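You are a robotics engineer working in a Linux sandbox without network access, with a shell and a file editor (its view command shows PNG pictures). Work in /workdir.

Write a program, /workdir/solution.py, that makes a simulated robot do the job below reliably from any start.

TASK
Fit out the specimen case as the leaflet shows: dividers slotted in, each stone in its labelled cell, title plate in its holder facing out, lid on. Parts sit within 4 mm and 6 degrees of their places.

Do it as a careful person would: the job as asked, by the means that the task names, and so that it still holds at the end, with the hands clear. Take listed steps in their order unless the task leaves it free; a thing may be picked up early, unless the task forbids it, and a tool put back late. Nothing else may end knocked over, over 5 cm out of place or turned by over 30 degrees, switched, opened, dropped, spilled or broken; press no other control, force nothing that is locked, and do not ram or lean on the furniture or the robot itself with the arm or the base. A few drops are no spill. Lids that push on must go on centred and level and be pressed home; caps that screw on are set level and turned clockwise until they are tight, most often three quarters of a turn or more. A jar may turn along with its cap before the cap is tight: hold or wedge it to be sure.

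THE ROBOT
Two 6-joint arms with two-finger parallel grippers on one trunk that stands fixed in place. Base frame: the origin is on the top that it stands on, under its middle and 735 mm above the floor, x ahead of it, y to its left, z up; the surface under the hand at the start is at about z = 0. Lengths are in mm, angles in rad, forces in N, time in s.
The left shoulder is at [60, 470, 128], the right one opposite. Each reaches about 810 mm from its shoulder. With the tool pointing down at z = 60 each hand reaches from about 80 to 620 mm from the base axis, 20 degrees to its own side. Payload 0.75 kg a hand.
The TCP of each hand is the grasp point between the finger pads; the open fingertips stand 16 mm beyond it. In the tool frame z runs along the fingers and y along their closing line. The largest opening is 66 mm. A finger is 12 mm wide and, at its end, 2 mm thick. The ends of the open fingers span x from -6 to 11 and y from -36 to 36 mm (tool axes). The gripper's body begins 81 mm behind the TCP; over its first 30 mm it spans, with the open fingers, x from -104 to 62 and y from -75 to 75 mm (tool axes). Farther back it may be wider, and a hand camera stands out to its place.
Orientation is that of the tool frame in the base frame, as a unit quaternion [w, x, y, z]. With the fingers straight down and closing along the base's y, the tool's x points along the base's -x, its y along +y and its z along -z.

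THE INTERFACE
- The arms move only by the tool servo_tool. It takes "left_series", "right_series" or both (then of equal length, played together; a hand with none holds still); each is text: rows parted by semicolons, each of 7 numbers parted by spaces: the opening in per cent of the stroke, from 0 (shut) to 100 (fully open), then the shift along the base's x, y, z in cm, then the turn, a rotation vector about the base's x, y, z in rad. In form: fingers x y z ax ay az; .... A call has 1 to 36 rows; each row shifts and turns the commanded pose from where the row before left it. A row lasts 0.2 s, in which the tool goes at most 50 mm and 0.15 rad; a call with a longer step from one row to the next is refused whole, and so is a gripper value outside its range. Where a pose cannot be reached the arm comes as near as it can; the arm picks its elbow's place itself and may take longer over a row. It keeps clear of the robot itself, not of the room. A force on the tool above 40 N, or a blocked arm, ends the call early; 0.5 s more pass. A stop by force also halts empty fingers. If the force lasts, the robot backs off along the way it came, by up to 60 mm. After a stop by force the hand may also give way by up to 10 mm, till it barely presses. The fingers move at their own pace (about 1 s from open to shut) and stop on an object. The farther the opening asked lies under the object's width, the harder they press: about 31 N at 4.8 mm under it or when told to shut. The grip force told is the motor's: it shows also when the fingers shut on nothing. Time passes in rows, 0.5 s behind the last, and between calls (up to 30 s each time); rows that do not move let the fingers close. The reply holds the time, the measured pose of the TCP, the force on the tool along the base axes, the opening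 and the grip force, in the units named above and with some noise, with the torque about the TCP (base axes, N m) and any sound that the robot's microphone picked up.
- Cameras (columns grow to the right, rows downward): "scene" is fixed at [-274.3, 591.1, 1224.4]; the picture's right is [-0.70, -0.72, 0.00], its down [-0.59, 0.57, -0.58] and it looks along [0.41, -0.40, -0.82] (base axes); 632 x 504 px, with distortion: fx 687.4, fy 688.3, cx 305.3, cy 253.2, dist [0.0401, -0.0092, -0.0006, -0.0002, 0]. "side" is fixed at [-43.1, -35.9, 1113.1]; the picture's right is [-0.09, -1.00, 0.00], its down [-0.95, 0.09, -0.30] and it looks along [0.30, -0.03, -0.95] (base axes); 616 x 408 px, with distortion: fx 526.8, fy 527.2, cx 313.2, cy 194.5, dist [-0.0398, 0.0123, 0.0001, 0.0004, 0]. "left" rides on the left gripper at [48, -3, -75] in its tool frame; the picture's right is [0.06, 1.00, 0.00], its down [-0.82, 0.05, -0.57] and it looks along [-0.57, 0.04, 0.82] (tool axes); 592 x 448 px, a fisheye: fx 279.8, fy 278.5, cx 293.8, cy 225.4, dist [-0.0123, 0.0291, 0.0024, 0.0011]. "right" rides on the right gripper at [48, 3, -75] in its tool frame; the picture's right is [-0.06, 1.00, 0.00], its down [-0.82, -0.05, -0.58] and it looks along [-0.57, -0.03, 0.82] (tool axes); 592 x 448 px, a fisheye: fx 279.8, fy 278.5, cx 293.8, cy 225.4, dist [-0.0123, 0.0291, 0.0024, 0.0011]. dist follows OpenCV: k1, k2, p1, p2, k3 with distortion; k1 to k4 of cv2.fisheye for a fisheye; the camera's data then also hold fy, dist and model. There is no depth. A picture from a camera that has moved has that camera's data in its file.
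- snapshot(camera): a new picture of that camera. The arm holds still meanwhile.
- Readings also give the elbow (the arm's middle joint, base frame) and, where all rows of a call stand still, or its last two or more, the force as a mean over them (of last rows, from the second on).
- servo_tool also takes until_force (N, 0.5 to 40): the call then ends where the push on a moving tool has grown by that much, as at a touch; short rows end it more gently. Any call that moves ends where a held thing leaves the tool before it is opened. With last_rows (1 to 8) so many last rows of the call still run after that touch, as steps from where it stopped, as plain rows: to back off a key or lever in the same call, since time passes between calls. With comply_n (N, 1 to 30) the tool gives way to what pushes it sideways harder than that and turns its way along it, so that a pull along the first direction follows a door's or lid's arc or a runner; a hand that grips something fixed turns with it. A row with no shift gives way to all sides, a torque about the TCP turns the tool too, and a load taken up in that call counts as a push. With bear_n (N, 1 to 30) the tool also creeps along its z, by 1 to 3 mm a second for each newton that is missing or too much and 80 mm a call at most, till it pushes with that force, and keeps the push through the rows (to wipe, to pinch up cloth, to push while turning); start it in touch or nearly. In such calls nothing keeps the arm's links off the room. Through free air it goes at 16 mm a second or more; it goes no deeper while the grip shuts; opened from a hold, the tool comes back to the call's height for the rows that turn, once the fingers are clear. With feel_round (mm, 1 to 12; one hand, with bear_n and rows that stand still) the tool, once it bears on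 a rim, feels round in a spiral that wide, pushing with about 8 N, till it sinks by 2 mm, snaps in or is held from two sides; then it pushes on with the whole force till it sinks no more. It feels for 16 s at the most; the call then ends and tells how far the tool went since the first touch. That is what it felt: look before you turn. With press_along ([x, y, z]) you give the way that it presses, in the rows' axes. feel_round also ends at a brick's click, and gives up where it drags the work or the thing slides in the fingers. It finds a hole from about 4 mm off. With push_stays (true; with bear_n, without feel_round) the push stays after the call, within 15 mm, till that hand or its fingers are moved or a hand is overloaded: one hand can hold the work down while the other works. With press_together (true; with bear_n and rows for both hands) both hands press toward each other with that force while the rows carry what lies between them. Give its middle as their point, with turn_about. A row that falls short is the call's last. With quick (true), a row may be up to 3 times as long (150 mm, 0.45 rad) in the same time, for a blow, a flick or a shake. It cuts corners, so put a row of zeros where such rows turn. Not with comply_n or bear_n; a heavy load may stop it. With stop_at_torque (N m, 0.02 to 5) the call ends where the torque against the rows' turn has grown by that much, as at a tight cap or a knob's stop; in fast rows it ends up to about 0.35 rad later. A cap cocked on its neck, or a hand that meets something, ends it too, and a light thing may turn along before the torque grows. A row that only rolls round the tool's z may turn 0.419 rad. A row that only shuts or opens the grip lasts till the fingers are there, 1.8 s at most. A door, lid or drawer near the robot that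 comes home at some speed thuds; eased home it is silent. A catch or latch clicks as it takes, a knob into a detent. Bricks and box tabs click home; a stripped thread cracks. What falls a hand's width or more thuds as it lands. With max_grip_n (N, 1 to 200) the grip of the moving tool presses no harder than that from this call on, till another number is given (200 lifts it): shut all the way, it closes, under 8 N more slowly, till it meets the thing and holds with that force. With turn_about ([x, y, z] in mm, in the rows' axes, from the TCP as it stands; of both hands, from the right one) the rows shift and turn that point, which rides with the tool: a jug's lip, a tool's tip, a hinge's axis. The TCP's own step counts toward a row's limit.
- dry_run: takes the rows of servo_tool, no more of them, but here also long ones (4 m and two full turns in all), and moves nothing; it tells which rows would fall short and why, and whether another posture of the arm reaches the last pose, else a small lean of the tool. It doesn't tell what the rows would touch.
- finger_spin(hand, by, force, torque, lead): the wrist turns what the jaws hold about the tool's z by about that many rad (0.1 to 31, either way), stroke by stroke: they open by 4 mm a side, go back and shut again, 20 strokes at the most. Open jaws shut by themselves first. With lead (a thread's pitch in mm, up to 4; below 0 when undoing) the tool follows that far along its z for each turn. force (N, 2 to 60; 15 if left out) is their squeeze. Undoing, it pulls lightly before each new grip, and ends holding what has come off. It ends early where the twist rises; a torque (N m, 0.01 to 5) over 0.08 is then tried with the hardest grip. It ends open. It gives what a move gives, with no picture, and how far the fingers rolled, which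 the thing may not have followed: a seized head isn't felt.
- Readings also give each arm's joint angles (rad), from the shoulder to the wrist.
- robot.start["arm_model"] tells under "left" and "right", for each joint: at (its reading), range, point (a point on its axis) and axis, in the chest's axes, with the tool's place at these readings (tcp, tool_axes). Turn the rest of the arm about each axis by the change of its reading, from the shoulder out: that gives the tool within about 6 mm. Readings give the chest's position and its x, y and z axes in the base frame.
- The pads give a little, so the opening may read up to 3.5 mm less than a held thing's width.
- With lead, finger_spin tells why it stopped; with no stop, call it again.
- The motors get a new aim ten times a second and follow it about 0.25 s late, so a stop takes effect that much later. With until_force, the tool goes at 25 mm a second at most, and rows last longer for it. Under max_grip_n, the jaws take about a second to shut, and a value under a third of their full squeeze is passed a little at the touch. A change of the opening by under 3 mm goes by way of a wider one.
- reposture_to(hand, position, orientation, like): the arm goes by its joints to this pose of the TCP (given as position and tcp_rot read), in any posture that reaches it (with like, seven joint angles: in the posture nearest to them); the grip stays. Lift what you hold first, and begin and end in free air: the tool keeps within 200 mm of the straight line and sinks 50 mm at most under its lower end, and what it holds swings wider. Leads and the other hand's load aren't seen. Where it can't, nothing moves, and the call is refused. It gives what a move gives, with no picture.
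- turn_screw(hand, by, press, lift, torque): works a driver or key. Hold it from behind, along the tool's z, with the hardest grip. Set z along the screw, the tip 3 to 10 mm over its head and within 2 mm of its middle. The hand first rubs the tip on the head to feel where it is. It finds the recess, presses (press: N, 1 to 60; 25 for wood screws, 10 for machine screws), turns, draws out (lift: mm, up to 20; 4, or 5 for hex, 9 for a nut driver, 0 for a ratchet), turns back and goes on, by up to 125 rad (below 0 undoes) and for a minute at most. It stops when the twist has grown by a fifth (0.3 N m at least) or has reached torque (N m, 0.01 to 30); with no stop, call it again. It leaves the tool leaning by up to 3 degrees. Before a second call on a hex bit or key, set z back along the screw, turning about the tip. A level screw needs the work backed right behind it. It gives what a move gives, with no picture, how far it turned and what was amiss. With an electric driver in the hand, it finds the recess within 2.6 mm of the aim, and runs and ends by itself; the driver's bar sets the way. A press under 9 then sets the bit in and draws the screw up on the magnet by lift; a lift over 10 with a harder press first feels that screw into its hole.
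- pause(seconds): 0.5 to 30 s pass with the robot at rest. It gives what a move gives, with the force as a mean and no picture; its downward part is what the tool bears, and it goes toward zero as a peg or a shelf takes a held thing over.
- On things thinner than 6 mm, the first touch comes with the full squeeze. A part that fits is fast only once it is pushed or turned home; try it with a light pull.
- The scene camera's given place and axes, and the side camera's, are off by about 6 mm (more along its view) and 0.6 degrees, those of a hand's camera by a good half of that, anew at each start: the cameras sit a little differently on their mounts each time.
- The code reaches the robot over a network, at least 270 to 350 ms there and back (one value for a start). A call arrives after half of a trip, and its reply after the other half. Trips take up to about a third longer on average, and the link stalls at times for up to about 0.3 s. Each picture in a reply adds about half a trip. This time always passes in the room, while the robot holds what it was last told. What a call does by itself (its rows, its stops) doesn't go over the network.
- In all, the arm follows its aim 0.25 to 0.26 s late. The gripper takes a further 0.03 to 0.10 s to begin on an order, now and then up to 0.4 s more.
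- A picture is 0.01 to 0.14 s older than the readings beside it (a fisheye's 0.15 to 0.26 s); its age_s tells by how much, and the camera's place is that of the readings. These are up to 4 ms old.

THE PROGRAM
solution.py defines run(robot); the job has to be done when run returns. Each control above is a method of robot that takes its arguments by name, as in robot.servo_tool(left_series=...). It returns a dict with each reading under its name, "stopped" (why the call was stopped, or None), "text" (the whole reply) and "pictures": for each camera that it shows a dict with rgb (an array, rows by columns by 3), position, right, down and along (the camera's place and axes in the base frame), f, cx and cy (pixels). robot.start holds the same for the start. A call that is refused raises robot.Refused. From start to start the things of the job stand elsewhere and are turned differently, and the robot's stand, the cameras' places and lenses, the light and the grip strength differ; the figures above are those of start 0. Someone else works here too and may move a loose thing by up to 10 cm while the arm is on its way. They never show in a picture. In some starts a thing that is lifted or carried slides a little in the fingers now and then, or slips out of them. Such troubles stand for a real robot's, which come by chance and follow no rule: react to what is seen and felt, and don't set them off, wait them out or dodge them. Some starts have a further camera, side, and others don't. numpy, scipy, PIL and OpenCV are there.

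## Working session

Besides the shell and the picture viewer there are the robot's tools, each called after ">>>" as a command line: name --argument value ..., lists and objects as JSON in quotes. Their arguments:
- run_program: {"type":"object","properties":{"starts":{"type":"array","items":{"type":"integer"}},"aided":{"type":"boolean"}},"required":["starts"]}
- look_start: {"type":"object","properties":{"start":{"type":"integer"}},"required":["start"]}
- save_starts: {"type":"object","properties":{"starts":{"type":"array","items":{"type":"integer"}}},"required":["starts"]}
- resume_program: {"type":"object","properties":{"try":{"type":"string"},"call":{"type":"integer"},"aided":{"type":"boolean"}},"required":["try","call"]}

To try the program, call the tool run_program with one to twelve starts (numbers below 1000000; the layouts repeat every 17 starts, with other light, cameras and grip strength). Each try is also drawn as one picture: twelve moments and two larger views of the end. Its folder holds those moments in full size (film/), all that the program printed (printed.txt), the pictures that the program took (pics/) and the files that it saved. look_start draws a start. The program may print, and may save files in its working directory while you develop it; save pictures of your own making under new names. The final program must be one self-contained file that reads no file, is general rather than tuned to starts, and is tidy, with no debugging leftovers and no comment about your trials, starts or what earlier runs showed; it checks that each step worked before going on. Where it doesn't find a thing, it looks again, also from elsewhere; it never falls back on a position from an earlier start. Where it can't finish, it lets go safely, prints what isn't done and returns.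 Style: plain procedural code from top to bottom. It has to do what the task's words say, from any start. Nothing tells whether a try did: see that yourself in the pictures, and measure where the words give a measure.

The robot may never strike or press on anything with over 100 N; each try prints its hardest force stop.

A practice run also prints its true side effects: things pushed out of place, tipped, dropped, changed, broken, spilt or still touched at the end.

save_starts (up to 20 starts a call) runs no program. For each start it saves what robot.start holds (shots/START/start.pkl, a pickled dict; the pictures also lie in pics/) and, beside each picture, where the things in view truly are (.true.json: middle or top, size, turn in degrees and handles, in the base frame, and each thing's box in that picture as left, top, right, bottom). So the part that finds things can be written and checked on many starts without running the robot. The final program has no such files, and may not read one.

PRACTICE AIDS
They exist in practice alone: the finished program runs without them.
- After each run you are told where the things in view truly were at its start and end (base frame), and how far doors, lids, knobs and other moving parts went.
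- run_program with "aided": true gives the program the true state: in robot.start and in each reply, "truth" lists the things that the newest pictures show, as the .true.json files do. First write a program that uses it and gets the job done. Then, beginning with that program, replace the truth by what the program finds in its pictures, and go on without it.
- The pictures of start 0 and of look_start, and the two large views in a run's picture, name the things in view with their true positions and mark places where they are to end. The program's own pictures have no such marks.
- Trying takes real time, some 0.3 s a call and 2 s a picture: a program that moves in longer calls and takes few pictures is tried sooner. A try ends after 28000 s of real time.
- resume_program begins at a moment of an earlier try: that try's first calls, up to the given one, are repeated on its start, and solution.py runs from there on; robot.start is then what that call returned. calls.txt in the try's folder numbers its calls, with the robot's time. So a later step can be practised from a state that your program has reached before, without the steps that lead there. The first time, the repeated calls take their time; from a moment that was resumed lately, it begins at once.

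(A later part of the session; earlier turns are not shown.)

>>> run_program --starts '[200,201,202,203,204,205,206,207,208,209]'

```text
start 200: the program ran to its end; ended at 1318 s after 507 calls; force stops 0; side effects: none; picture: runs/021_start200/film.png
truly, at the start (base frame, mm): specimen case middle [397.0, 50.0, 35.0], turned -90.0 degrees; short divider middle [520.0, -250.0, 22.0], turned -90.0 degrees; short divider middle [480.0, -250.0, 22.0], turned -90.0 degrees; short divider middle [440.0, -250.0, 22.0], turned -90.0 degrees; long divider middle [250.0, 345.0, 22.0], turned -90.0 degrees; long divider middle [305.0, 345.0, 22.0], turned -90.0 degrees; amethyst cluster middle [382.0, -363.0, 23.0], turned -159.0 degrees; pyrite cube middle [324.0, -123.0, 22.0], turned -128.0 degrees; malachite pebble middle [261.0, -172.0, 20.0], turned 5.0 degrees; quartz crystal middle [181.0, 183.0, 10.0], turned 84.0 degrees; jasper pebble middle [173.0, -359.0, 12.0], turned 116.0 degrees; fossil ammonite middle [281.0, -340.0, 17.0], turned 44.0 degrees; sodalite stone middle [181.0, -250.0, 13.0], turned 82.0 degrees; sulphur lump middle [324.0, -203.0, 22.0], turned 56.0 degrees; obsidian stone middle [566.0, -262.0, 11.0], turned 64.0 degrees; rose quartz middle [421.0, -468.0, 13.0], turned 69.0 degrees
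truly, at the end (base frame, mm): specimen case middle [397.0, 50.0, 35.0], turned -90.0 degrees; short divider middle [401.0, -12.0, 32.0], turned 0.0 degrees; short divider middle [401.0, 112.0, 32.0], turned 0.0 degrees; short divider middle [401.0, 50.0, 32.0], turned -180.0 degrees; long divider middle [432.0, 50.0, 32.0], turned 90.0 degrees; long divider middle [370.0, 50.0, 32.0], turned -90.0 degrees; amethyst cluster middle [460.0, 145.0, 33.0], turned 97.0 degrees; pyrite cube middle [463.0, 76.0, 32.0], turned -89.0 degrees; malachite pebble middle [461.0, 20.0, 30.0], turned -41.0 degrees; quartz crystal middle [465.0, -40.0, 29.0], turned 90.0 degrees; jasper pebble middle [400.0, 141.0, 31.0], turned 93.0 degrees; fossil ammonite middle [399.0, 83.0, 27.0], turned 88.0 degrees; sodalite stone middle [401.0, 20.0, 32.0], turned -106.0 degrees; sulphur lump middle [401.0, -43.0, 32.0], turned 91.0 degrees; obsidian stone middle [338.0, 143.0, 30.0], turned -172.0 degrees; rose quartz middle [336.0, 82.0, 32.0], turned -54.0 degrees
first long divider: the first long divider does not go into its slots
quartz crystal: the quartz crystal is not seen in its place
The case is fitted out and closed.

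start 201: the program ran to its end; ended at 1307 s after 500 calls; force stops 0; side effects: none; picture: runs/021_start201/film.png
truly, at the start (base frame, mm): specimen case middle [397.0, 50.0, 35.0], turned -90.0 degrees; short divider middle [520.0, -250.0, 22.0], turned -90.0 degrees; short divider middle [480.0, -250.0, 22.0], turned -90.0 degrees; short divider middle [440.0, -250.0, 22.0], turned -90.0 degrees; long divider middle [250.0, 345.0, 22.0], turned -90.0 degrees; long divider middle [305.0, 345.0, 22.0], turned -90.0 degrees; amethyst cluster middle [373.0, -442.0, 14.0], turned 40.0 degrees; pyrite cube middle [400.0, -281.0, 22.0], turned 72.0 degrees; malachite pebble middle [141.0, -31.0, 11.0], turned -4.0 degrees; quartz crystal middle [160.0, -204.0, 10.0], turned 146.0 degrees; jasper pebble middle [317.0, -200.0, 21.0], turned 139.0 degrees; fossil ammonite middle [386.0, -207.0, 17.0], turned 129.0 degrees; sodalite stone middle [158.0, -310.0, 13.0], turned 11.0 degrees; sulphur lump middle [282.0, -137.0, 22.0], turned 103.0 degrees; obsidian stone middle [150.0, -131.0, 11.0], turned -114.0 degrees; rose quartz middle [288.0, -449.0, 13.0], turned -115.0 degrees
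truly, at the end (base frame, mm): specimen case middle [397.0, 49.0, 35.0], turned -90.0 degrees; short divider middle [400.0, -12.0, 32.0], turned 0.0 degrees; short divider middle [400.0, 111.0, 32.0], turned 0.0 degrees; short divider middle [400.0, 49.0, 32.0], turned -180.0 degrees; long divider middle [431.0, 50.0, 32.0], turned 90.0 degrees; long divider middle [369.0, 49.0, 32.0], turned -90.0 degrees; amethyst cluster middle [459.0, 141.0, 33.0], turned 95.0 degrees; pyrite cube middle [462.0, 81.0, 32.0], turned -1.0 degrees; malachite pebble middle [462.0, 19.0, 30.0], turned -178.0 degrees; quartz crystal middle [463.0, -39.0, 29.0], turned 89.0 degrees; jasper pebble middle [399.0, 143.0, 31.0], turned 93.0 degrees; fossil ammonite middle [400.0, 80.0, 27.0], turned -147.0 degrees; sodalite stone middle [398.0, 18.0, 32.0], turned -105.0 degrees; sulphur lump middle [399.0, -43.0, 32.0], turned 93.0 degrees; obsidian stone middle [337.0, 142.0, 30.0], turned 134.0 degrees; rose quartz middle [335.0, 81.0, 32.0], turned 105.0 degrees
malachite: the malachite has slipped out of the fingers
The case is fitted out and closed.

start 202: the program ran to its end; ended at 1139 s after 443 calls; force stops 0; side effects: none; picture: runs/021_start202/film.png
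truly, at the start (base frame, mm): specimen case middle [397.0, -50.0, 35.0], turned -90.0 degrees; short divider middle [520.0, -350.0, 22.0], turned -90.0 degrees; short divider middle [480.0, -350.0, 22.0], turned -90.0 degrees; short divider middle [440.0, -350.0, 22.0], turned -90.0 degrees; long divider middle [250.0, 245.0, 22.0], turned -90.0 degrees; long divider middle [305.0, 245.0, 22.0], turned -90.0 degrees; amethyst cluster middle [414.0, -545.0, 14.0], turned 73.0 degrees; pyrite cube middle [231.0, -241.0, 22.0], turned 14.0 degrees; malachite pebble middle [236.0, -38.0, 20.0], turned 0.0 degrees; quartz crystal middle [110.0, -288.0, 10.0], turned 174.0 degrees; jasper pebble middle [396.0, -457.0, 21.0], turned -34.0 degrees; fossil ammonite middle [123.0, 18.0, 8.0], turned -120.0 degrees; sodalite stone middle [378.0, -310.0, 22.0], turned -168.0 degrees; sulphur lump middle [570.0, -320.0, 13.0], turned 145.0 degrees; obsidian stone middle [299.0, -308.0, 20.0], turned 156.0 degrees; rose quartz middle [515.0, -477.0, 22.0], turned -75.0 degrees
truly, at the end (base frame, mm): specimen case middle [396.0, -50.0, 35.0], turned -90.0 degrees; short divider middle [399.0, -112.0, 32.0], turned 0.0 degrees; short divider middle [399.0, 12.0, 32.0], turned 0.0 degrees; short divider middle [399.0, -50.0, 32.0], turned 0.0 degrees; long divider middle [430.0, -50.0, 32.0], turned 90.0 degrees; long divider middle [368.0, -50.0, 32.0], turned 90.0 degrees; amethyst cluster middle [458.0, 43.0, 33.0], turned -82.0 degrees; pyrite cube middle [462.0, -18.0, 32.0], turned 44.0 degrees; malachite pebble middle [460.0, -80.0, 30.0], turned 1.0 degrees; quartz crystal middle [459.0, -139.0, 29.0], turned 89.0 degrees; jasper pebble middle [398.0, 42.0, 31.0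], turned 97.0 degrees; fossil ammonite middle [400.0, -19.0, 27.0], turned -135.0 degrees; sodalite stone middle [398.0, -84.0, 32.0], turned 160.0 degrees; sulphur lump middle [400.0, -143.0, 32.0], turned 156.0 degrees; obsidian stone middle [337.0, 45.0, 30.0], turned -149.0 degrees; rose quartz middle [338.0, -18.0, 32.0], turned 13.0 degrees
second long divider: the second long divider does not go into its slots
title plate: the title plate does not go into its holder
The case is fitted out and closed.

start 203: the program ran to its end; ended at 1308 s after 494 calls; force stops 0; side effects: none; picture: runs/021_start203/film.png
truly, at the start (base frame, mm): specimen case middle [397.0, 50.0, 35.0], turned -90.0 degrees; short divider middle [520.0, -250.0, 22.0], turned -90.0 degrees; short divider middle [480.0, -250.0, 22.0], turned -90.0 degrees; short divider middle [440.0, -250.0, 22.0], turned -90.0 degrees; long divider middle [250.0, 345.0, 22.0], turned -90.0 degrees; long divider middle [305.0, 345.0, 22.0], turned -90.0 degrees; amethyst cluster middle [243.0, -308.0, 23.0], turned 163.0 degrees; pyrite cube middle [146.0, -355.0, 13.0], turned -160.0 degrees; malachite pebble middle [160.0, -260.0, 11.0], turned -145.0 degrees; quartz crystal middle [109.0, -33.0, 10.0], turned -121.0 degrees; jasper pebble middle [314.0, -397.0, 18.0], turned -117.0 degrees; fossil ammonite middle [253.0, 54.0, 17.0], turned -114.0 degrees; sodalite stone middle [378.0, -210.0, 22.0], turned -168.0 degrees; sulphur lump middle [208.0, -425.0, 13.0], turned -178.0 degrees; obsidian stone middle [119.0, -134.0, 11.0], turned 114.0 degrees; rose quartz middle [589.0, -273.0, 13.0], turned -8.0 degrees
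truly, at the end (base frame, mm): specimen case middle [397.0, 50.0, 35.0], turned -90.0 degrees; short divider middle [400.0, 50.0, 32.0], turned 180.0 degrees; short divider middle [400.0, 112.0, 32.0], turned 0.0 degrees; short divider middle [400.0, -12.0, 32.0], turned 0.0 degrees; long divider middle [431.0, 50.0, 32.0], turned 90.0 degrees; long divider middle [369.0, 50.0, 32.0], turned -90.0 degrees; amethyst cluster middle [460.0, 142.0, 33.0], turned -83.0 degrees; pyrite cube middle [458.0, 79.0, 32.0], turned 179.0 degrees; malachite pebble middle [461.0, 21.0, 30.0], turned 15.0 degrees; quartz crystal middle [460.0, -45.0, 29.0], turned 89.0 degrees; jasper pebble middle [399.0, 142.0, 31.0], turned -88.0 degrees; fossil ammonite middle [399.0, 82.0, 27.0], turned -60.0 degrees; sodalite stone middle [397.0, 19.0, 32.0], turned 71.0 degrees; sulphur lump middle [397.0, -43.0, 32.0], turned 98.0 degrees; obsidian stone middle [338.0, 143.0, 30.0], turned -155.0 degrees; rose quartz middle [337.0, 80.0, 32.0], turned 128.0 degrees
second short divider: the second short divider does not go into its slots
pyrite: the fingers did not close on the pyrite
The case is fitted out and closed.

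start 204: the program ran to its end; ended at 1297 s after 525 calls; force stops 0; side effects: none; picture: runs/021_start204/film.png
truly, at the start (base frame, mm): specimen case middle [397.0, 0.0, 35.0], turned -90.0 degrees; short divider middle [520.0, -300.0, 22.0], turned -90.0 degrees; short divider middle [480.0, -300.0, 22.0], turned -90.0 degrees; short divider middle [440.0, -300.0, 22.0], turned -90.0 degrees; long divider middle [250.0, 295.0, 22.0], turned -90.0 degrees; long divider middle [305.0, 295.0, 22.0], turned -90.0 degrees; amethyst cluster middle [227.0, -268.0, 23.0], turned -27.0 degrees; pyrite cube middle [429.0, -516.0, 13.0], turned -108.0 degrees; malachite pebble middle [393.0, -181.0, 20.0], turned 89.0 degrees; quartz crystal middle [171.0, -3.0, 10.0], turned -169.0 degrees; jasper pebble middle [296.0, -396.0, 21.0], turned -148.0 degrees; fossil ammonite middle [242.0, -517.0, 8.0], turned -178.0 degrees; sodalite stone middle [378.0, -260.0, 22.0], turned -168.0 degrees; sulphur lump middle [235.0, 1.0, 22.0], turned -3.0 degrees; obsidian stone middle [130.0, -205.0, 11.0], turned -28.0 degrees; rose quartz middle [115.0, -343.0, 13.0], turned 49.0 degrees
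truly, at the end (base frame, mm): specimen case middle [397.0, 0.0, 35.0], turned -90.0 degrees; short divider middle [400.0, -62.0, 32.0], turned 0.0 degrees; short divider middle [400.0, 0.0, 32.0], turned 0.0 degrees; short divider middle [400.0, 62.0, 32.0], turned 0.0 degrees; long divider middle [369.0, 0.0, 32.0], turned -90.0 degrees; long divider middle [431.0, 0.0, 32.0], turned 90.0 degrees; amethyst cluster middle [462.0, 94.0, 33.0], turned 94.0 degrees; pyrite cube middle [465.0, 31.0, 32.0], turned 18.0 degrees; malachite pebble middle [459.0, -32.0, 30.0], turned 177.0 degrees; quartz crystal middle [460.0, -90.0, 29.0], turned 89.0 degrees; jasper pebble middle [399.0, 96.0, 31.0], turned -90.0 degrees; fossil ammonite middle [398.0, 30.0, 27.0], turned -86.0 degrees; sodalite stone middle [399.0, -31.0, 32.0], turned 161.0 degrees; sulphur lump middle [399.0, -91.0, 32.0], turned -5.0 degrees; obsidian stone middle [337.0, 92.0, 30.0], turned -80.0 degrees; rose quartz middle [338.0, 29.0, 32.0], turned 173.0 degrees
jasper: the jasper has slipped out of the fingers
jasper: the jasper is not where it was
title plate: the title plate does not go into its holder
title plate: the title plate is not seen in its place
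The case is fitted out and closed.

start 205: the program ran to its end; ended at 1251 s after 492 calls; force stops 0; side effects: none; picture: runs/021_start205/film.png
truly, at the start (base frame, mm): specimen case middle [397.0, 50.0, 35.0], turned -90.0 degrees; short divider middle [520.0, -250.0, 22.0], turned -90.0 degrees; short divider middle [480.0, -250.0, 22.0], turned -90.0 degrees; short divider middle [440.0, -250.0, 22.0], turned -90.0 degrees; long divider middle [250.0, 345.0, 22.0], turned -90.0 degrees; long divider middle [305.0, 345.0, 22.0], turned -90.0 degrees; amethyst cluster middle [573.0, -294.0, 14.0], turned 139.0 degrees; pyrite cube middle [306.0, -255.0, 22.0], turned -120.0 degrees; malachite pebble middle [179.0, 126.0, 10.0], turned 82.0 degrees; quartz crystal middle [263.0, -443.0, 10.0], turned 85.0 degrees; jasper pebble middle [364.0, -307.0, 21.0], turned -89.0 degrees; fossil ammonite middle [147.0, -172.0, 8.0], turned 36.0 degrees; sodalite stone middle [378.0, -210.0, 22.0], turned -168.0 degrees; sulphur lump middle [275.0, -121.0, 22.0], turned -79.0 degrees; obsidian stone middle [280.0, -200.0, 20.0], turned -75.0 degrees; rose quartz middle [90.0, -306.0, 13.0], turned -56.0 degrees
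truly, at the end (base frame, mm): specimen case middle [395.0, 49.0, 35.0], turned -89.0 degrees; short divider middle [399.0, -13.0, 32.0], turned 1.0 degrees; short divider middle [398.0, 111.0, 32.0], turned 1.0 degrees; short divider middle [399.0, 49.0, 32.0], turned -179.0 degrees; long divider middle [430.0, 50.0, 32.0], turned 91.0 degrees; long divider middle [368.0, 49.0, 32.0], turned -89.0 degrees; amethyst cluster middle [457.0, 143.0, 33.0], turned -83.0 degrees; pyrite cube middle [457.0, 82.0, 32.0], turned -180.0 degrees; malachite pebble middle [461.0, 21.0, 29.0], turned 2.0 degrees; quartz crystal middle [460.0, -45.0, 29.0], turned -88.0 degrees; jasper pebble middle [394.0, 142.0, 31.0], turned 84.0 degrees; fossil ammonite middle [398.0, 80.0, 27.0], turned 95.0 degrees; sodalite stone middle [398.0, 18.0, 32.0], turned 71.0 degrees; sulphur lump middle [398.0, -43.0, 32.0], turned -80.0 degrees; obsidian stone middle [333.0, 142.0, 30.0], turned 1.0 degrees; rose quartz middle [335.0, 80.0, 32.0], turned 121.0 degrees
The case is fitted out and closed.

start 206: the program ran to its end; ended at 1263 s after 496 calls; force stops 0; side effects: none; picture: runs/021_start206/film.png
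truly, at the start (base frame, mm): specimen case middle [397.0, 50.0, 35.0], turned -90.0 degrees; short divider middle [520.0, -250.0, 22.0], turned -90.0 degrees; short divider middle [480.0, -250.0, 22.0], turned -90.0 degrees; short divider middle [440.0, -250.0, 22.0], turned -90.0 degrees; long divider middle [250.0, 345.0, 22.0], turned -90.0 degrees; long divider middle [305.0, 345.0, 22.0], turned -90.0 degrees; amethyst cluster middle [407.0, -429.0, 14.0], turned 49.0 degrees; pyrite cube middle [348.0, -482.0, 13.0], turned -102.0 degrees; malachite pebble middle [624.0, -264.0, 11.0], turned -7.0 degrees; quartz crystal middle [337.0, -278.0, 19.0], turned -93.0 degrees; jasper pebble middle [478.0, -384.0, 21.0], turned -157.0 degrees; fossil ammonite middle [247.0, 178.0, 17.0], turned 97.0 degrees; sodalite stone middle [378.0, -210.0, 22.0], turned -168.0 degrees; sulphur lump middle [232.0, -441.0, 13.0], turned 22.0 degrees; obsidian stone middle [144.0, -53.0, 11.0], turned -156.0 degrees; rose quartz middle [164.0, -369.0, 13.0], turned -42.0 degrees
truly, at the end (base frame, mm): specimen case middle [397.0, 50.0, 35.0], turned -90.0 degrees; short divider middle [400.0, -12.0, 32.0], turned 0.0 degrees; short divider middle [400.0, 112.0, 32.0], turned 0.0 degrees; short divider middle [400.0, 50.0, 32.0], turned 180.0 degrees; long divider middle [431.0, 50.0, 32.0], turned 90.0 degrees; long divider middle [369.0, 50.0, 32.0], turned -90.0 degrees; amethyst cluster middle [459.0, 145.0, 33.0], turned -81.0 degrees; pyrite cube middle [460.0, 81.0, 32.0], turned -2.0 degrees; malachite pebble middle [461.0, 20.0, 30.0], turned 89.0 degrees; quartz crystal middle [459.0, -47.0, 29.0], turned -90.0 degrees; jasper pebble middle [398.0, 144.0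, 31.0], turned -91.0 degrees; fossil ammonite middle [397.0, 81.0, 27.0], turned 130.0 degrees; sodalite stone middle [397.0, 21.0, 32.0], turned 71.0 degrees; sulphur lump middle [400.0, -43.0, 32.0], turned -62.0 degrees; obsidian stone middle [337.0, 144.0, 30.0], turned -178.0 degrees; rose quartz middle [336.0, 80.0, 32.0], turned -162.0 degrees
first long divider: the first long divider does not go into its slots
second short divider: the second short divider does not go into its slots
ammonite: the ammonite is not where it was
The case is fitted out and closed.

start 207: the program ran to its end; ended at 1077 s after 412 calls; force stops 0; side effects: none; picture: runs/021_start207/film.png
truly, at the start (base frame, mm): specimen case middle [402.0, -115.0, 35.0], turned -4.0 degrees; short divider middle [520.0, -350.0, 22.0], turned -90.0 degrees; short divider middle [480.0, -350.0, 22.0], turned -90.0 degrees; short divider middle [440.0, -350.0, 22.0], turned -90.0 degrees; long divider middle [250.0, 245.0, 22.0], turned -90.0 degrees; long divider middle [305.0, 245.0, 22.0], turned -90.0 degrees; amethyst cluster middle [179.0, -185.0, 14.0], turned -31.0 degrees; pyrite cube middle [207.0, -448.0, 17.0], turned -119.0 degrees; malachite pebble middle [150.0, -114.0, 11.0], turned -108.0 degrees; quartz crystal middle [164.0, 49.0, 10.0], turned -40.0 degrees; jasper pebble middle [389.0, -412.0, 21.0], turned -149.0 degrees; fossil ammonite middle [214.0, -380.0, 15.0], turned -111.0 degrees; sodalite stone middle [159.0, -334.0, 13.0], turned -92.0 degrees; sulphur lump middle [579.0, -376.0, 13.0], turned -62.0 degrees; obsidian stone middle [366.0, -539.0, 11.0], turned 165.0 degrees; rose quartz middle [392.0, -266.0, 22.0], turned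 72.0 degrees
truly, at the end (base frame, mm): specimen case middle [402.0, -115.0, 35.0], turned -4.0 degrees; short divider middle [464.0, -116.0, 32.0], turned -94.0 degrees; short divider middle [340.0, -108.0, 32.0], turned -94.0 degrees; short divider middle [402.0, -112.0, 32.0], turned -94.0 degrees; long divider middle [404.0, -81.0, 32.0], turned 176.0 degrees; long divider middle [400.0, -143.0, 32.0], turned 176.0 degrees; amethyst cluster middle [315.0, -46.0, 33.0], turned 4.0 degrees; pyrite cube middle [377.0, -55.0, 32.0], turned 171.0 degrees; malachite pebble middle [438.0, -53.0, 30.0], turned 90.0 degrees; quartz crystal middle [501.0, -61.0, 29.0], turned -116.0 degrees; jasper pebble middle [308.0, -109.0, 31.0], turned 177.0 degrees; fossil ammonite middle [374.0, -114.0, 27.0], turned -176.0 degrees; sodalite stone middle [433.0, -114.0, 32.0], turned 83.0 degrees; sulphur lump middle [496.0, -118.0, 32.0], turned 21.0 degrees; obsidian stone middle [304.0, -169.0, 30.0], turned -87.0 degrees; rose quartz middle [366.0, -175.0, 32.0], turned 77.0 degrees
The case is fitted out and closed.

start 208: the program ran to its end; ended at 1237 s after 470 calls; force stops 0; side effects: none; picture: runs/021_start208/film.png
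truly, at the start (base frame, mm): specimen case middle [397.0, 50.0, 35.0], turned -90.0 degrees; short divider middle [520.0, -250.0, 22.0], turned -90.0 degrees; short divider middle [480.0, -250.0, 22.0], turned -90.0 degrees; short divider middle [440.0, -250.0, 22.0], turned -90.0 degrees; long divider middle [250.0, 345.0, 22.0], turned -90.0 degrees; long divider middle [305.0, 345.0, 22.0], turned -90.0 degrees; amethyst cluster middle [633.0, -200.0, 14.0], turned 72.0 degrees; pyrite cube middle [128.0, -193.0, 13.0], turned 16.0 degrees; malachite pebble middle [681.0, -307.0, 11.0], turned -127.0 degrees; quartz crystal middle [130.0, -118.0, 10.0], turned -122.0 degrees; jasper pebble middle [388.0, -300.0, 21.0], turned -34.0 degrees; fossil ammonite middle [289.0, -134.0, 17.0], turned 26.0 degrees; sodalite stone middle [378.0, -210.0, 22.0], turned -168.0 degrees; sulphur lump middle [244.0, 75.0, 22.0], turned -91.0 degrees; obsidian stone middle [637.0, -251.0, 11.0], turned 2.0 degrees; rose quartz middle [390.0, -469.0, 13.0], turned -140.0 degrees
truly, at the end (base frame, mm): specimen case middle [397.0, 49.0, 35.0], turned -90.0 degrees; short divider middle [400.0, -13.0, 32.0], turned 0.0 degrees; short divider middle [400.0, 112.0, 32.0], turned 0.0 degrees; short divider middle [400.0, 49.0, 32.0], turned -180.0 degrees; long divider middle [369.0, 50.0, 32.0], turned -90.0 degrees; long divider middle [431.0, 50.0, 32.0], turned 90.0 degrees; amethyst cluster middle [459.0, 142.0, 33.0], turned -84.0 degrees; pyrite cube middle [462.0, 83.0, 32.0], turned 1.0 degrees; malachite pebble middle [462.0, 19.0, 30.0], turned -114.0 degrees; quartz crystal middle [460.0, -49.0, 29.0], turned -90.0 degrees; jasper pebble middle [398.0, 143.0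, 31.0], turned 85.0 degrees; fossil ammonite middle [399.0, 80.0, 27.0], turned 101.0 degrees; sodalite stone middle [399.0, 19.0, 32.0], turned 94.0 degrees; sulphur lump middle [398.0, -46.0, 32.0], turned -67.0 degrees; obsidian stone middle [338.0, 141.0, 30.0], turned -172.0 degrees; rose quartz middle [337.0, 83.0, 32.0], turned 113.0 degrees
The case is fitted out and closed.

start 209: the program ran to its end; ended at 1230 s after 470 calls; force stops 0; side effects: none; picture: runs/021_start209/film.png
truly, at the start (base frame, mm): specimen case middle [397.0, 50.0, 35.0], turned -90.0 degrees; short divider middle [520.0, -250.0, 22.0], turned -90.0 degrees; short divider middle [480.0, -250.0, 22.0], turned -90.0 degrees; short divider middle [440.0, -250.0, 22.0], turned -90.0 degrees; long divider middle [250.0, 345.0, 22.0], turned -90.0 degrees; long divider middle [305.0, 345.0, 22.0], turned -90.0 degrees; amethyst cluster middle [575.0, -239.0, 14.0], turned -102.0 degrees; pyrite cube middle [170.0, -68.0, 13.0], turned 124.0 degrees; malachite pebble middle [77.0, -312.0, 11.0], turned 97.0 degrees; quartz crystal middle [254.0, -333.0, 19.0], turned 162.0 degrees; jasper pebble middle [340.0, -461.0, 12.0], turned -114.0 degrees; fossil ammonite middle [170.0, 204.0, 8.0], turned -80.0 degrees; sodalite stone middle [40.0, -216.0, 13.0], turned 100.0 degrees; sulphur lump middle [354.0, -146.0, 22.0], turned -169.0 degrees; obsidian stone middle [417.0, -445.0, 11.0], turned 75.0 degrees; rose quartz middle [146.0, -188.0, 13.0], turned -146.0 degrees
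truly, at the end (base frame, mm): specimen case middle [396.0, 50.0, 35.0], turned -90.0 degrees; short divider middle [400.0, -12.0, 32.0], turned 0.0 degrees; short divider middle [399.0, 50.0, 32.0], turned 180.0 degrees; short divider middle [400.0, 112.0, 32.0], turned 0.0 degrees; long divider middle [431.0, 50.0, 32.0], turned 90.0 degrees; long divider middle [369.0, 50.0, 32.0], turned -90.0 degrees; amethyst cluster middle [460.0, 140.0, 33.0], turned 95.0 degrees; pyrite cube middle [457.0, 83.0, 32.0], turned 179.0 degrees; malachite pebble middle [459.0, 19.0, 30.0], turned -93.0 degrees; quartz crystal middle [460.0, -40.0, 29.0], turned 89.0 degrees; jasper pebble middle [400.0, 143.0, 31.0], turned -93.0 degrees; fossil ammonite middle [396.0, 80.0, 27.0], turned -138.0 degrees; sodalite stone middle [400.0, 20.0, 32.0], turned -109.0 degrees; sulphur lump middle [400.0, -42.0, 32.0], turned 158.0 degrees; obsidian stone middle [338.0, 142.0, 30.0], turned -174.0 degrees; rose quartz middle [336.0, 80.0, 32.0], turned -53.0 degrees
first long divider: the first long divider does not go into its slots
third short divider: the third short divider does not go into its slots
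The case is fitted out and closed.
```

```bash
cd /workdir/dev; export OMP_NUM_THREADS=1; cat w4.py; python w4.py 21; ls /workdir/runs | grep ^021; ls /workdir/runs/021_start204/pics | tail -20; cat /workdir/runs/021_start204/printed.txt
```

```text
"""last picture of each try (works without devlog)"""
import glob,sys,os,cv2,numpy as np,u
ims=[]
for d in sorted(glob.glob('/workdir/runs/%03d_start*'%int(sys.argv[1]))):
    f=sorted((f for f in glob.glob(d+'/pics/*t.png')),key=lambda f:int(os.path.basename(f).split('_')[0]))[-1]
    im=cv2.imread(f)[...,::-1];im=np.uint8(255*(im/255.)**.75)[10:300,100:490]
    im=cv2.resize(im,None,fx=1.25,fy=1.25,interpolation=cv2.INTER_CUBIC)
    ims.append(cv2.putText(im,d.split('_')[-1],(5,20),0,.6,(255,0,255),2))
u.save('a',u.grid(ims,4))
021_start200
021_start201
021_start202
021_start203
021_start204
021_start205
021_start206
021_start207
021_start208
021_start209
540_right.json
540_right.png
542_left.json
542_left.png
548_right.json
548_right.png
551_right.json
551_right.png
552_left.json
552_left.png
557_right.json
557_right.png
559_right.json
559_right.png
561_left.json
561_left.png
567_left.json
567_left.png
578_right.json
578_right.png
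jasper: the jasper has slipped out of the fingers
jasper: the jasper is not where it was
title plate: the title plate does not go into its holder
title plate: the title plate is not seen in its place
The case is fitted out and closed.
```

View /workdir/v/a.png

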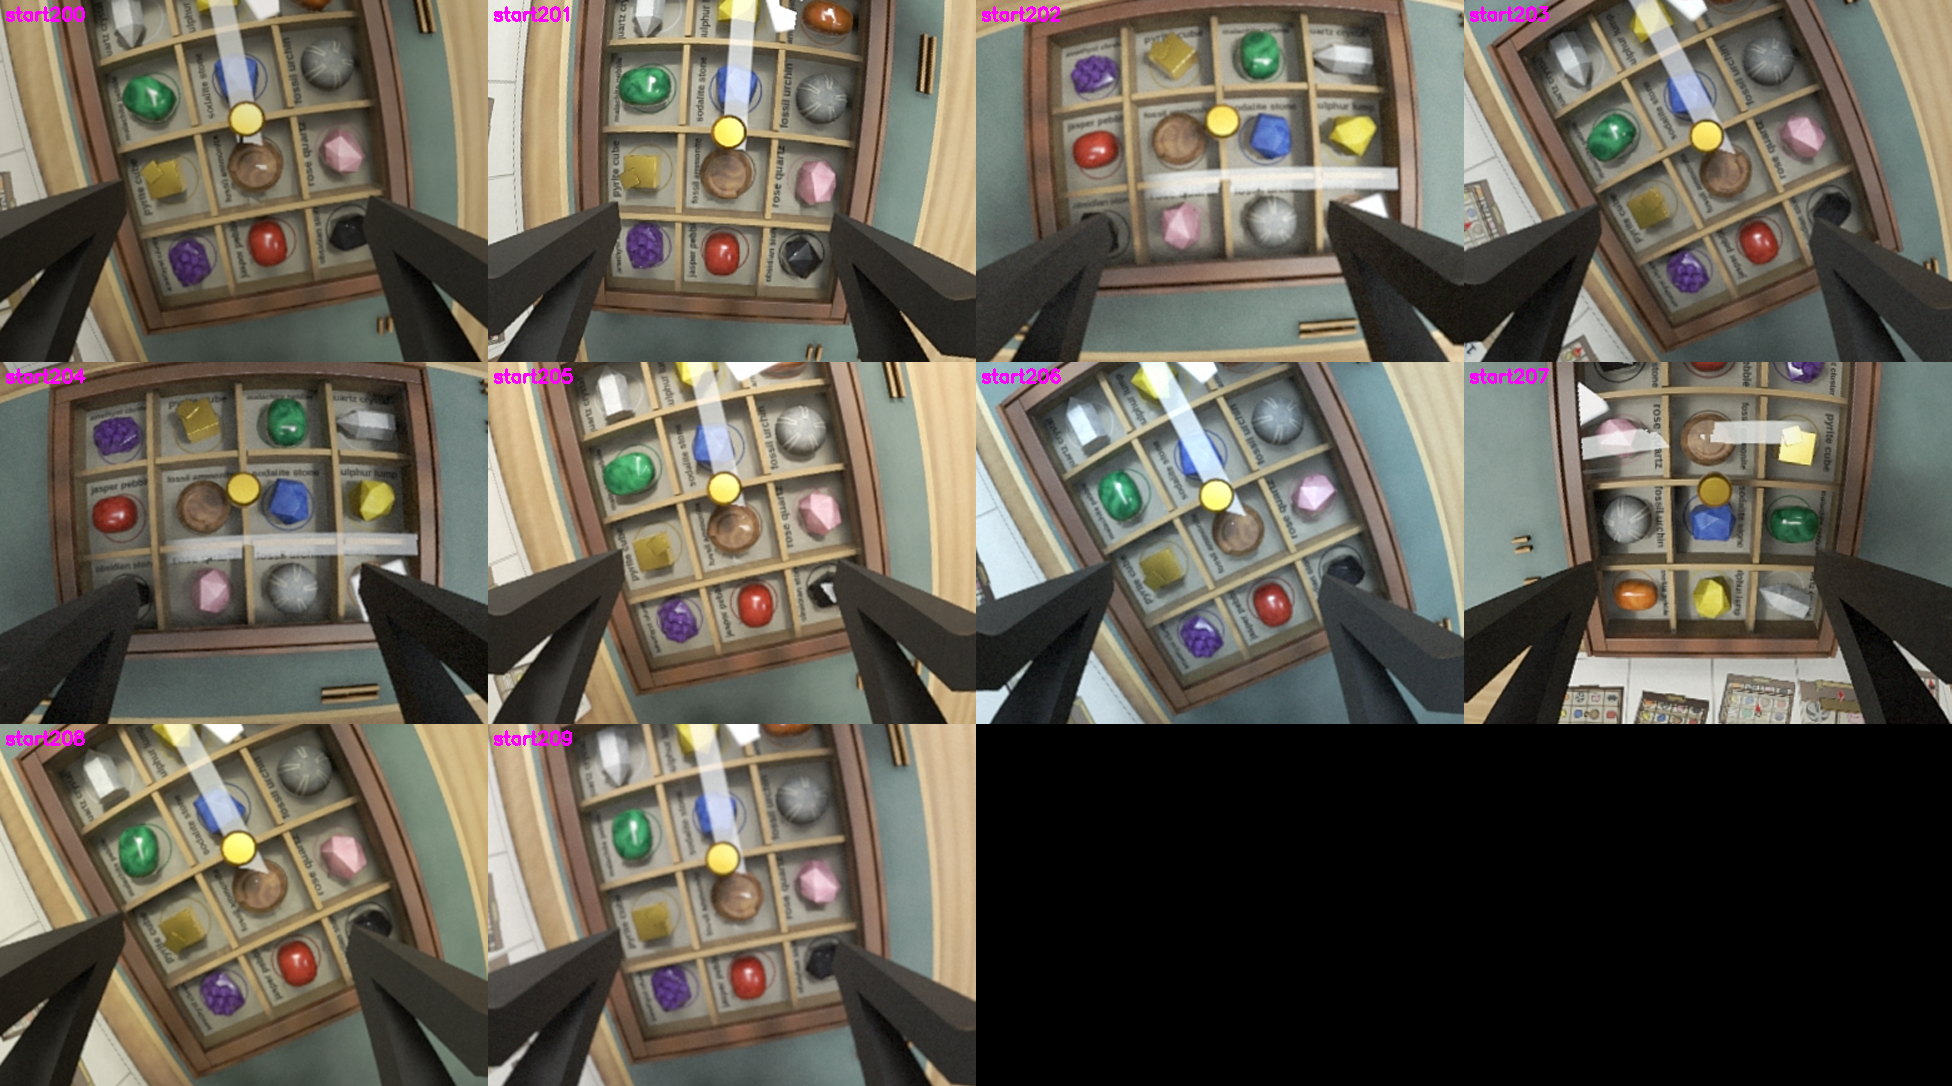

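```bash
cd /workdir/runs/021_start204; ls . film; tail -90 calls.txt | cut -c1-200; grep -n "title plate\|def fit_plate\|def .*plate" /workdir/solution.py
```

```text
.:
calls.txt
film
film.png
pics
printed.txt
solution.py

film:
00_0s.png
01_56s.png
02_110s.png
03_144s.png
04_222s.png
05_310s.png
06_439s.png
07_612s.png
08_844s.png
09_988s.png
10_1157s.png
11_1297s.png
436 1077.2 s servo_tool
437 1078.8 s servo_tool
438 1080.4 s servo_tool
439 1082.0 s servo_tool
440 1084.0 s servo_tool
441 1087.0 s servo_tool
442 1093.6 s servo_tool
443 1093.9 s snapshot
444 1096.3 s servo_tool
445 1098.9 s servo_tool
446 1100.8 s servo_tool
447 1103.4 s servo_tool
448 1103.7 s snapshot
449 1107.9 s servo_tool
450 1108.2 s snapshot
451 1111.6 s servo_tool
452 1113.2 s servo_tool
453 1114.9 s servo_tool
454 1116.5 s servo_tool
455 1118.5 s servo_tool
456 1121.5 s servo_tool
457 1126.1 s servo_tool
458 1126.4 s snapshot
459 1128.8 s servo_tool
460 1130.4 s servo_tool
461 1133.0 s servo_tool
462 1134.8 s servo_tool
463 1137.5 s servo_tool
464 1137.8 s snapshot
465 1142.7 s servo_tool
466 1143.0 s snapshot
467 1148.7 s servo_tool
468 1149.0 s snapshot
469 1151.8 s servo_tool
470 1153.8 s servo_tool
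471 1156.8 s servo_tool
472 1159.5 s servo_tool
473 1159.8 s snapshot
474 1166.1 s servo_tool
475 1166.4 s snapshot
476 1168.8 s servo_tool
477 1171.0 s servo_tool
478 1172.6 s servo_tool
479 1174.2 s servo_tool
480 1174.5 s snapshot
481 1181.1 s servo_tool
482 1181.4 s snapshot
483 1181.9 s snapshot
484 1184.7 s servo_tool
485 1187.3 s servo_tool
486 1192.8 s servo_tool
487 1195.0 s servo_tool
488 1195.3 s snapshot
489 1201.9 s servo_tool
490 1202.2 s snapshot
491 1204.6 s servo_tool
492 1206.8 s servo_tool
493 1208.4 s servo_tool
494 1210.0 s servo_tool
495 1211.6 s servo_tool
496 1211.9 s snapshot
497 1218.5 s servo_tool
498 1218.8 s snapshot
499 1219.3 s snapshot
500 1221.3 s servo_tool
501 1223.9 s servo_tool
502 1229.8 s servo_tool
503 1235.2 s servo_tool
504 1235.5 s snapshot
505 1238.0 s servo_tool
506 1238.2 s snapshot
507 1241.9 s servo_tool
508 1242.2 s snapshot
509 1245.0 s servo_tool
510 1247.0 s servo_tool
511 1250.1 s servo_tool
512 1254.3 s servo_tool
513 1260.5 s servo_tool
514 1260.8 s snapshot
515 1263.2 s servo_tool
516 1264.8 s servo_tool
517 1266.4 s servo_tool
518 1268.0 s servo_tool
519 1272.2 s servo_tool
520 1274.2 s servo_tool
521 1277.0 s servo_tool
522 1281.3 s servo_tool
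523 1288.8 s servo_tool
524 1289.1 s snapshot
525 1296.8 s servo_tool
1:"""Fit out the specimen case: the dividers, the stones, the title plate and the lid.
1363:STRIPS = (*DIVIDERS, 'title plate')
1367:          **dict.fromkeys(SHORT_DIVIDERS, SHORT_DIVIDER), 'title plate': PLATE}
1401:    spans = [(-26, 26)] if name == 'title plate' else [
1566:# The title plate is let go leaning out, so that a finger has room between it and the case.
1599:    if name == 'title plate':
1653:    if name == 'title plate':
1682:    opening = np.median(grip_widths(name, holds)) + (3 if name == 'title plate' else 5)
1795:BLANK_INK = 0.09    # the most print that the back of the title plate seems to bear
1851:    side = 0 if name == 'title plate' else length(eyes - SHOULDER[hand][:3, 3]).argmin()
1856:    """Look at the title plate's -y side, and tell how much print it bears."""
1857:    plate = things['title plate']
1858:    shot = side_view(nearest_hand(plate['pose'][:3, 3]), 'title plate', plate['pose'])
1859:    confirm('title plate', shot)
1867:def face_plate():
1868:    """Learn which side of the title plate bears the title, and turn its frame's -y that way."""
1869:    plate = things['title plate']
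1885:    if name == 'title plate':
2039:# The way of the title plate's left lower corner into the holder: down along the case's wall,
2045:def plate_poses(release, rows):
2051:def insert_plate(hand, name, release, shot):
2052:    """Lead the title plate into its holder corner first, and let go if it is seen to be down."""
2194:STEPS = (DIVIDERS, STONES, ['title plate'], ['lid'])
```

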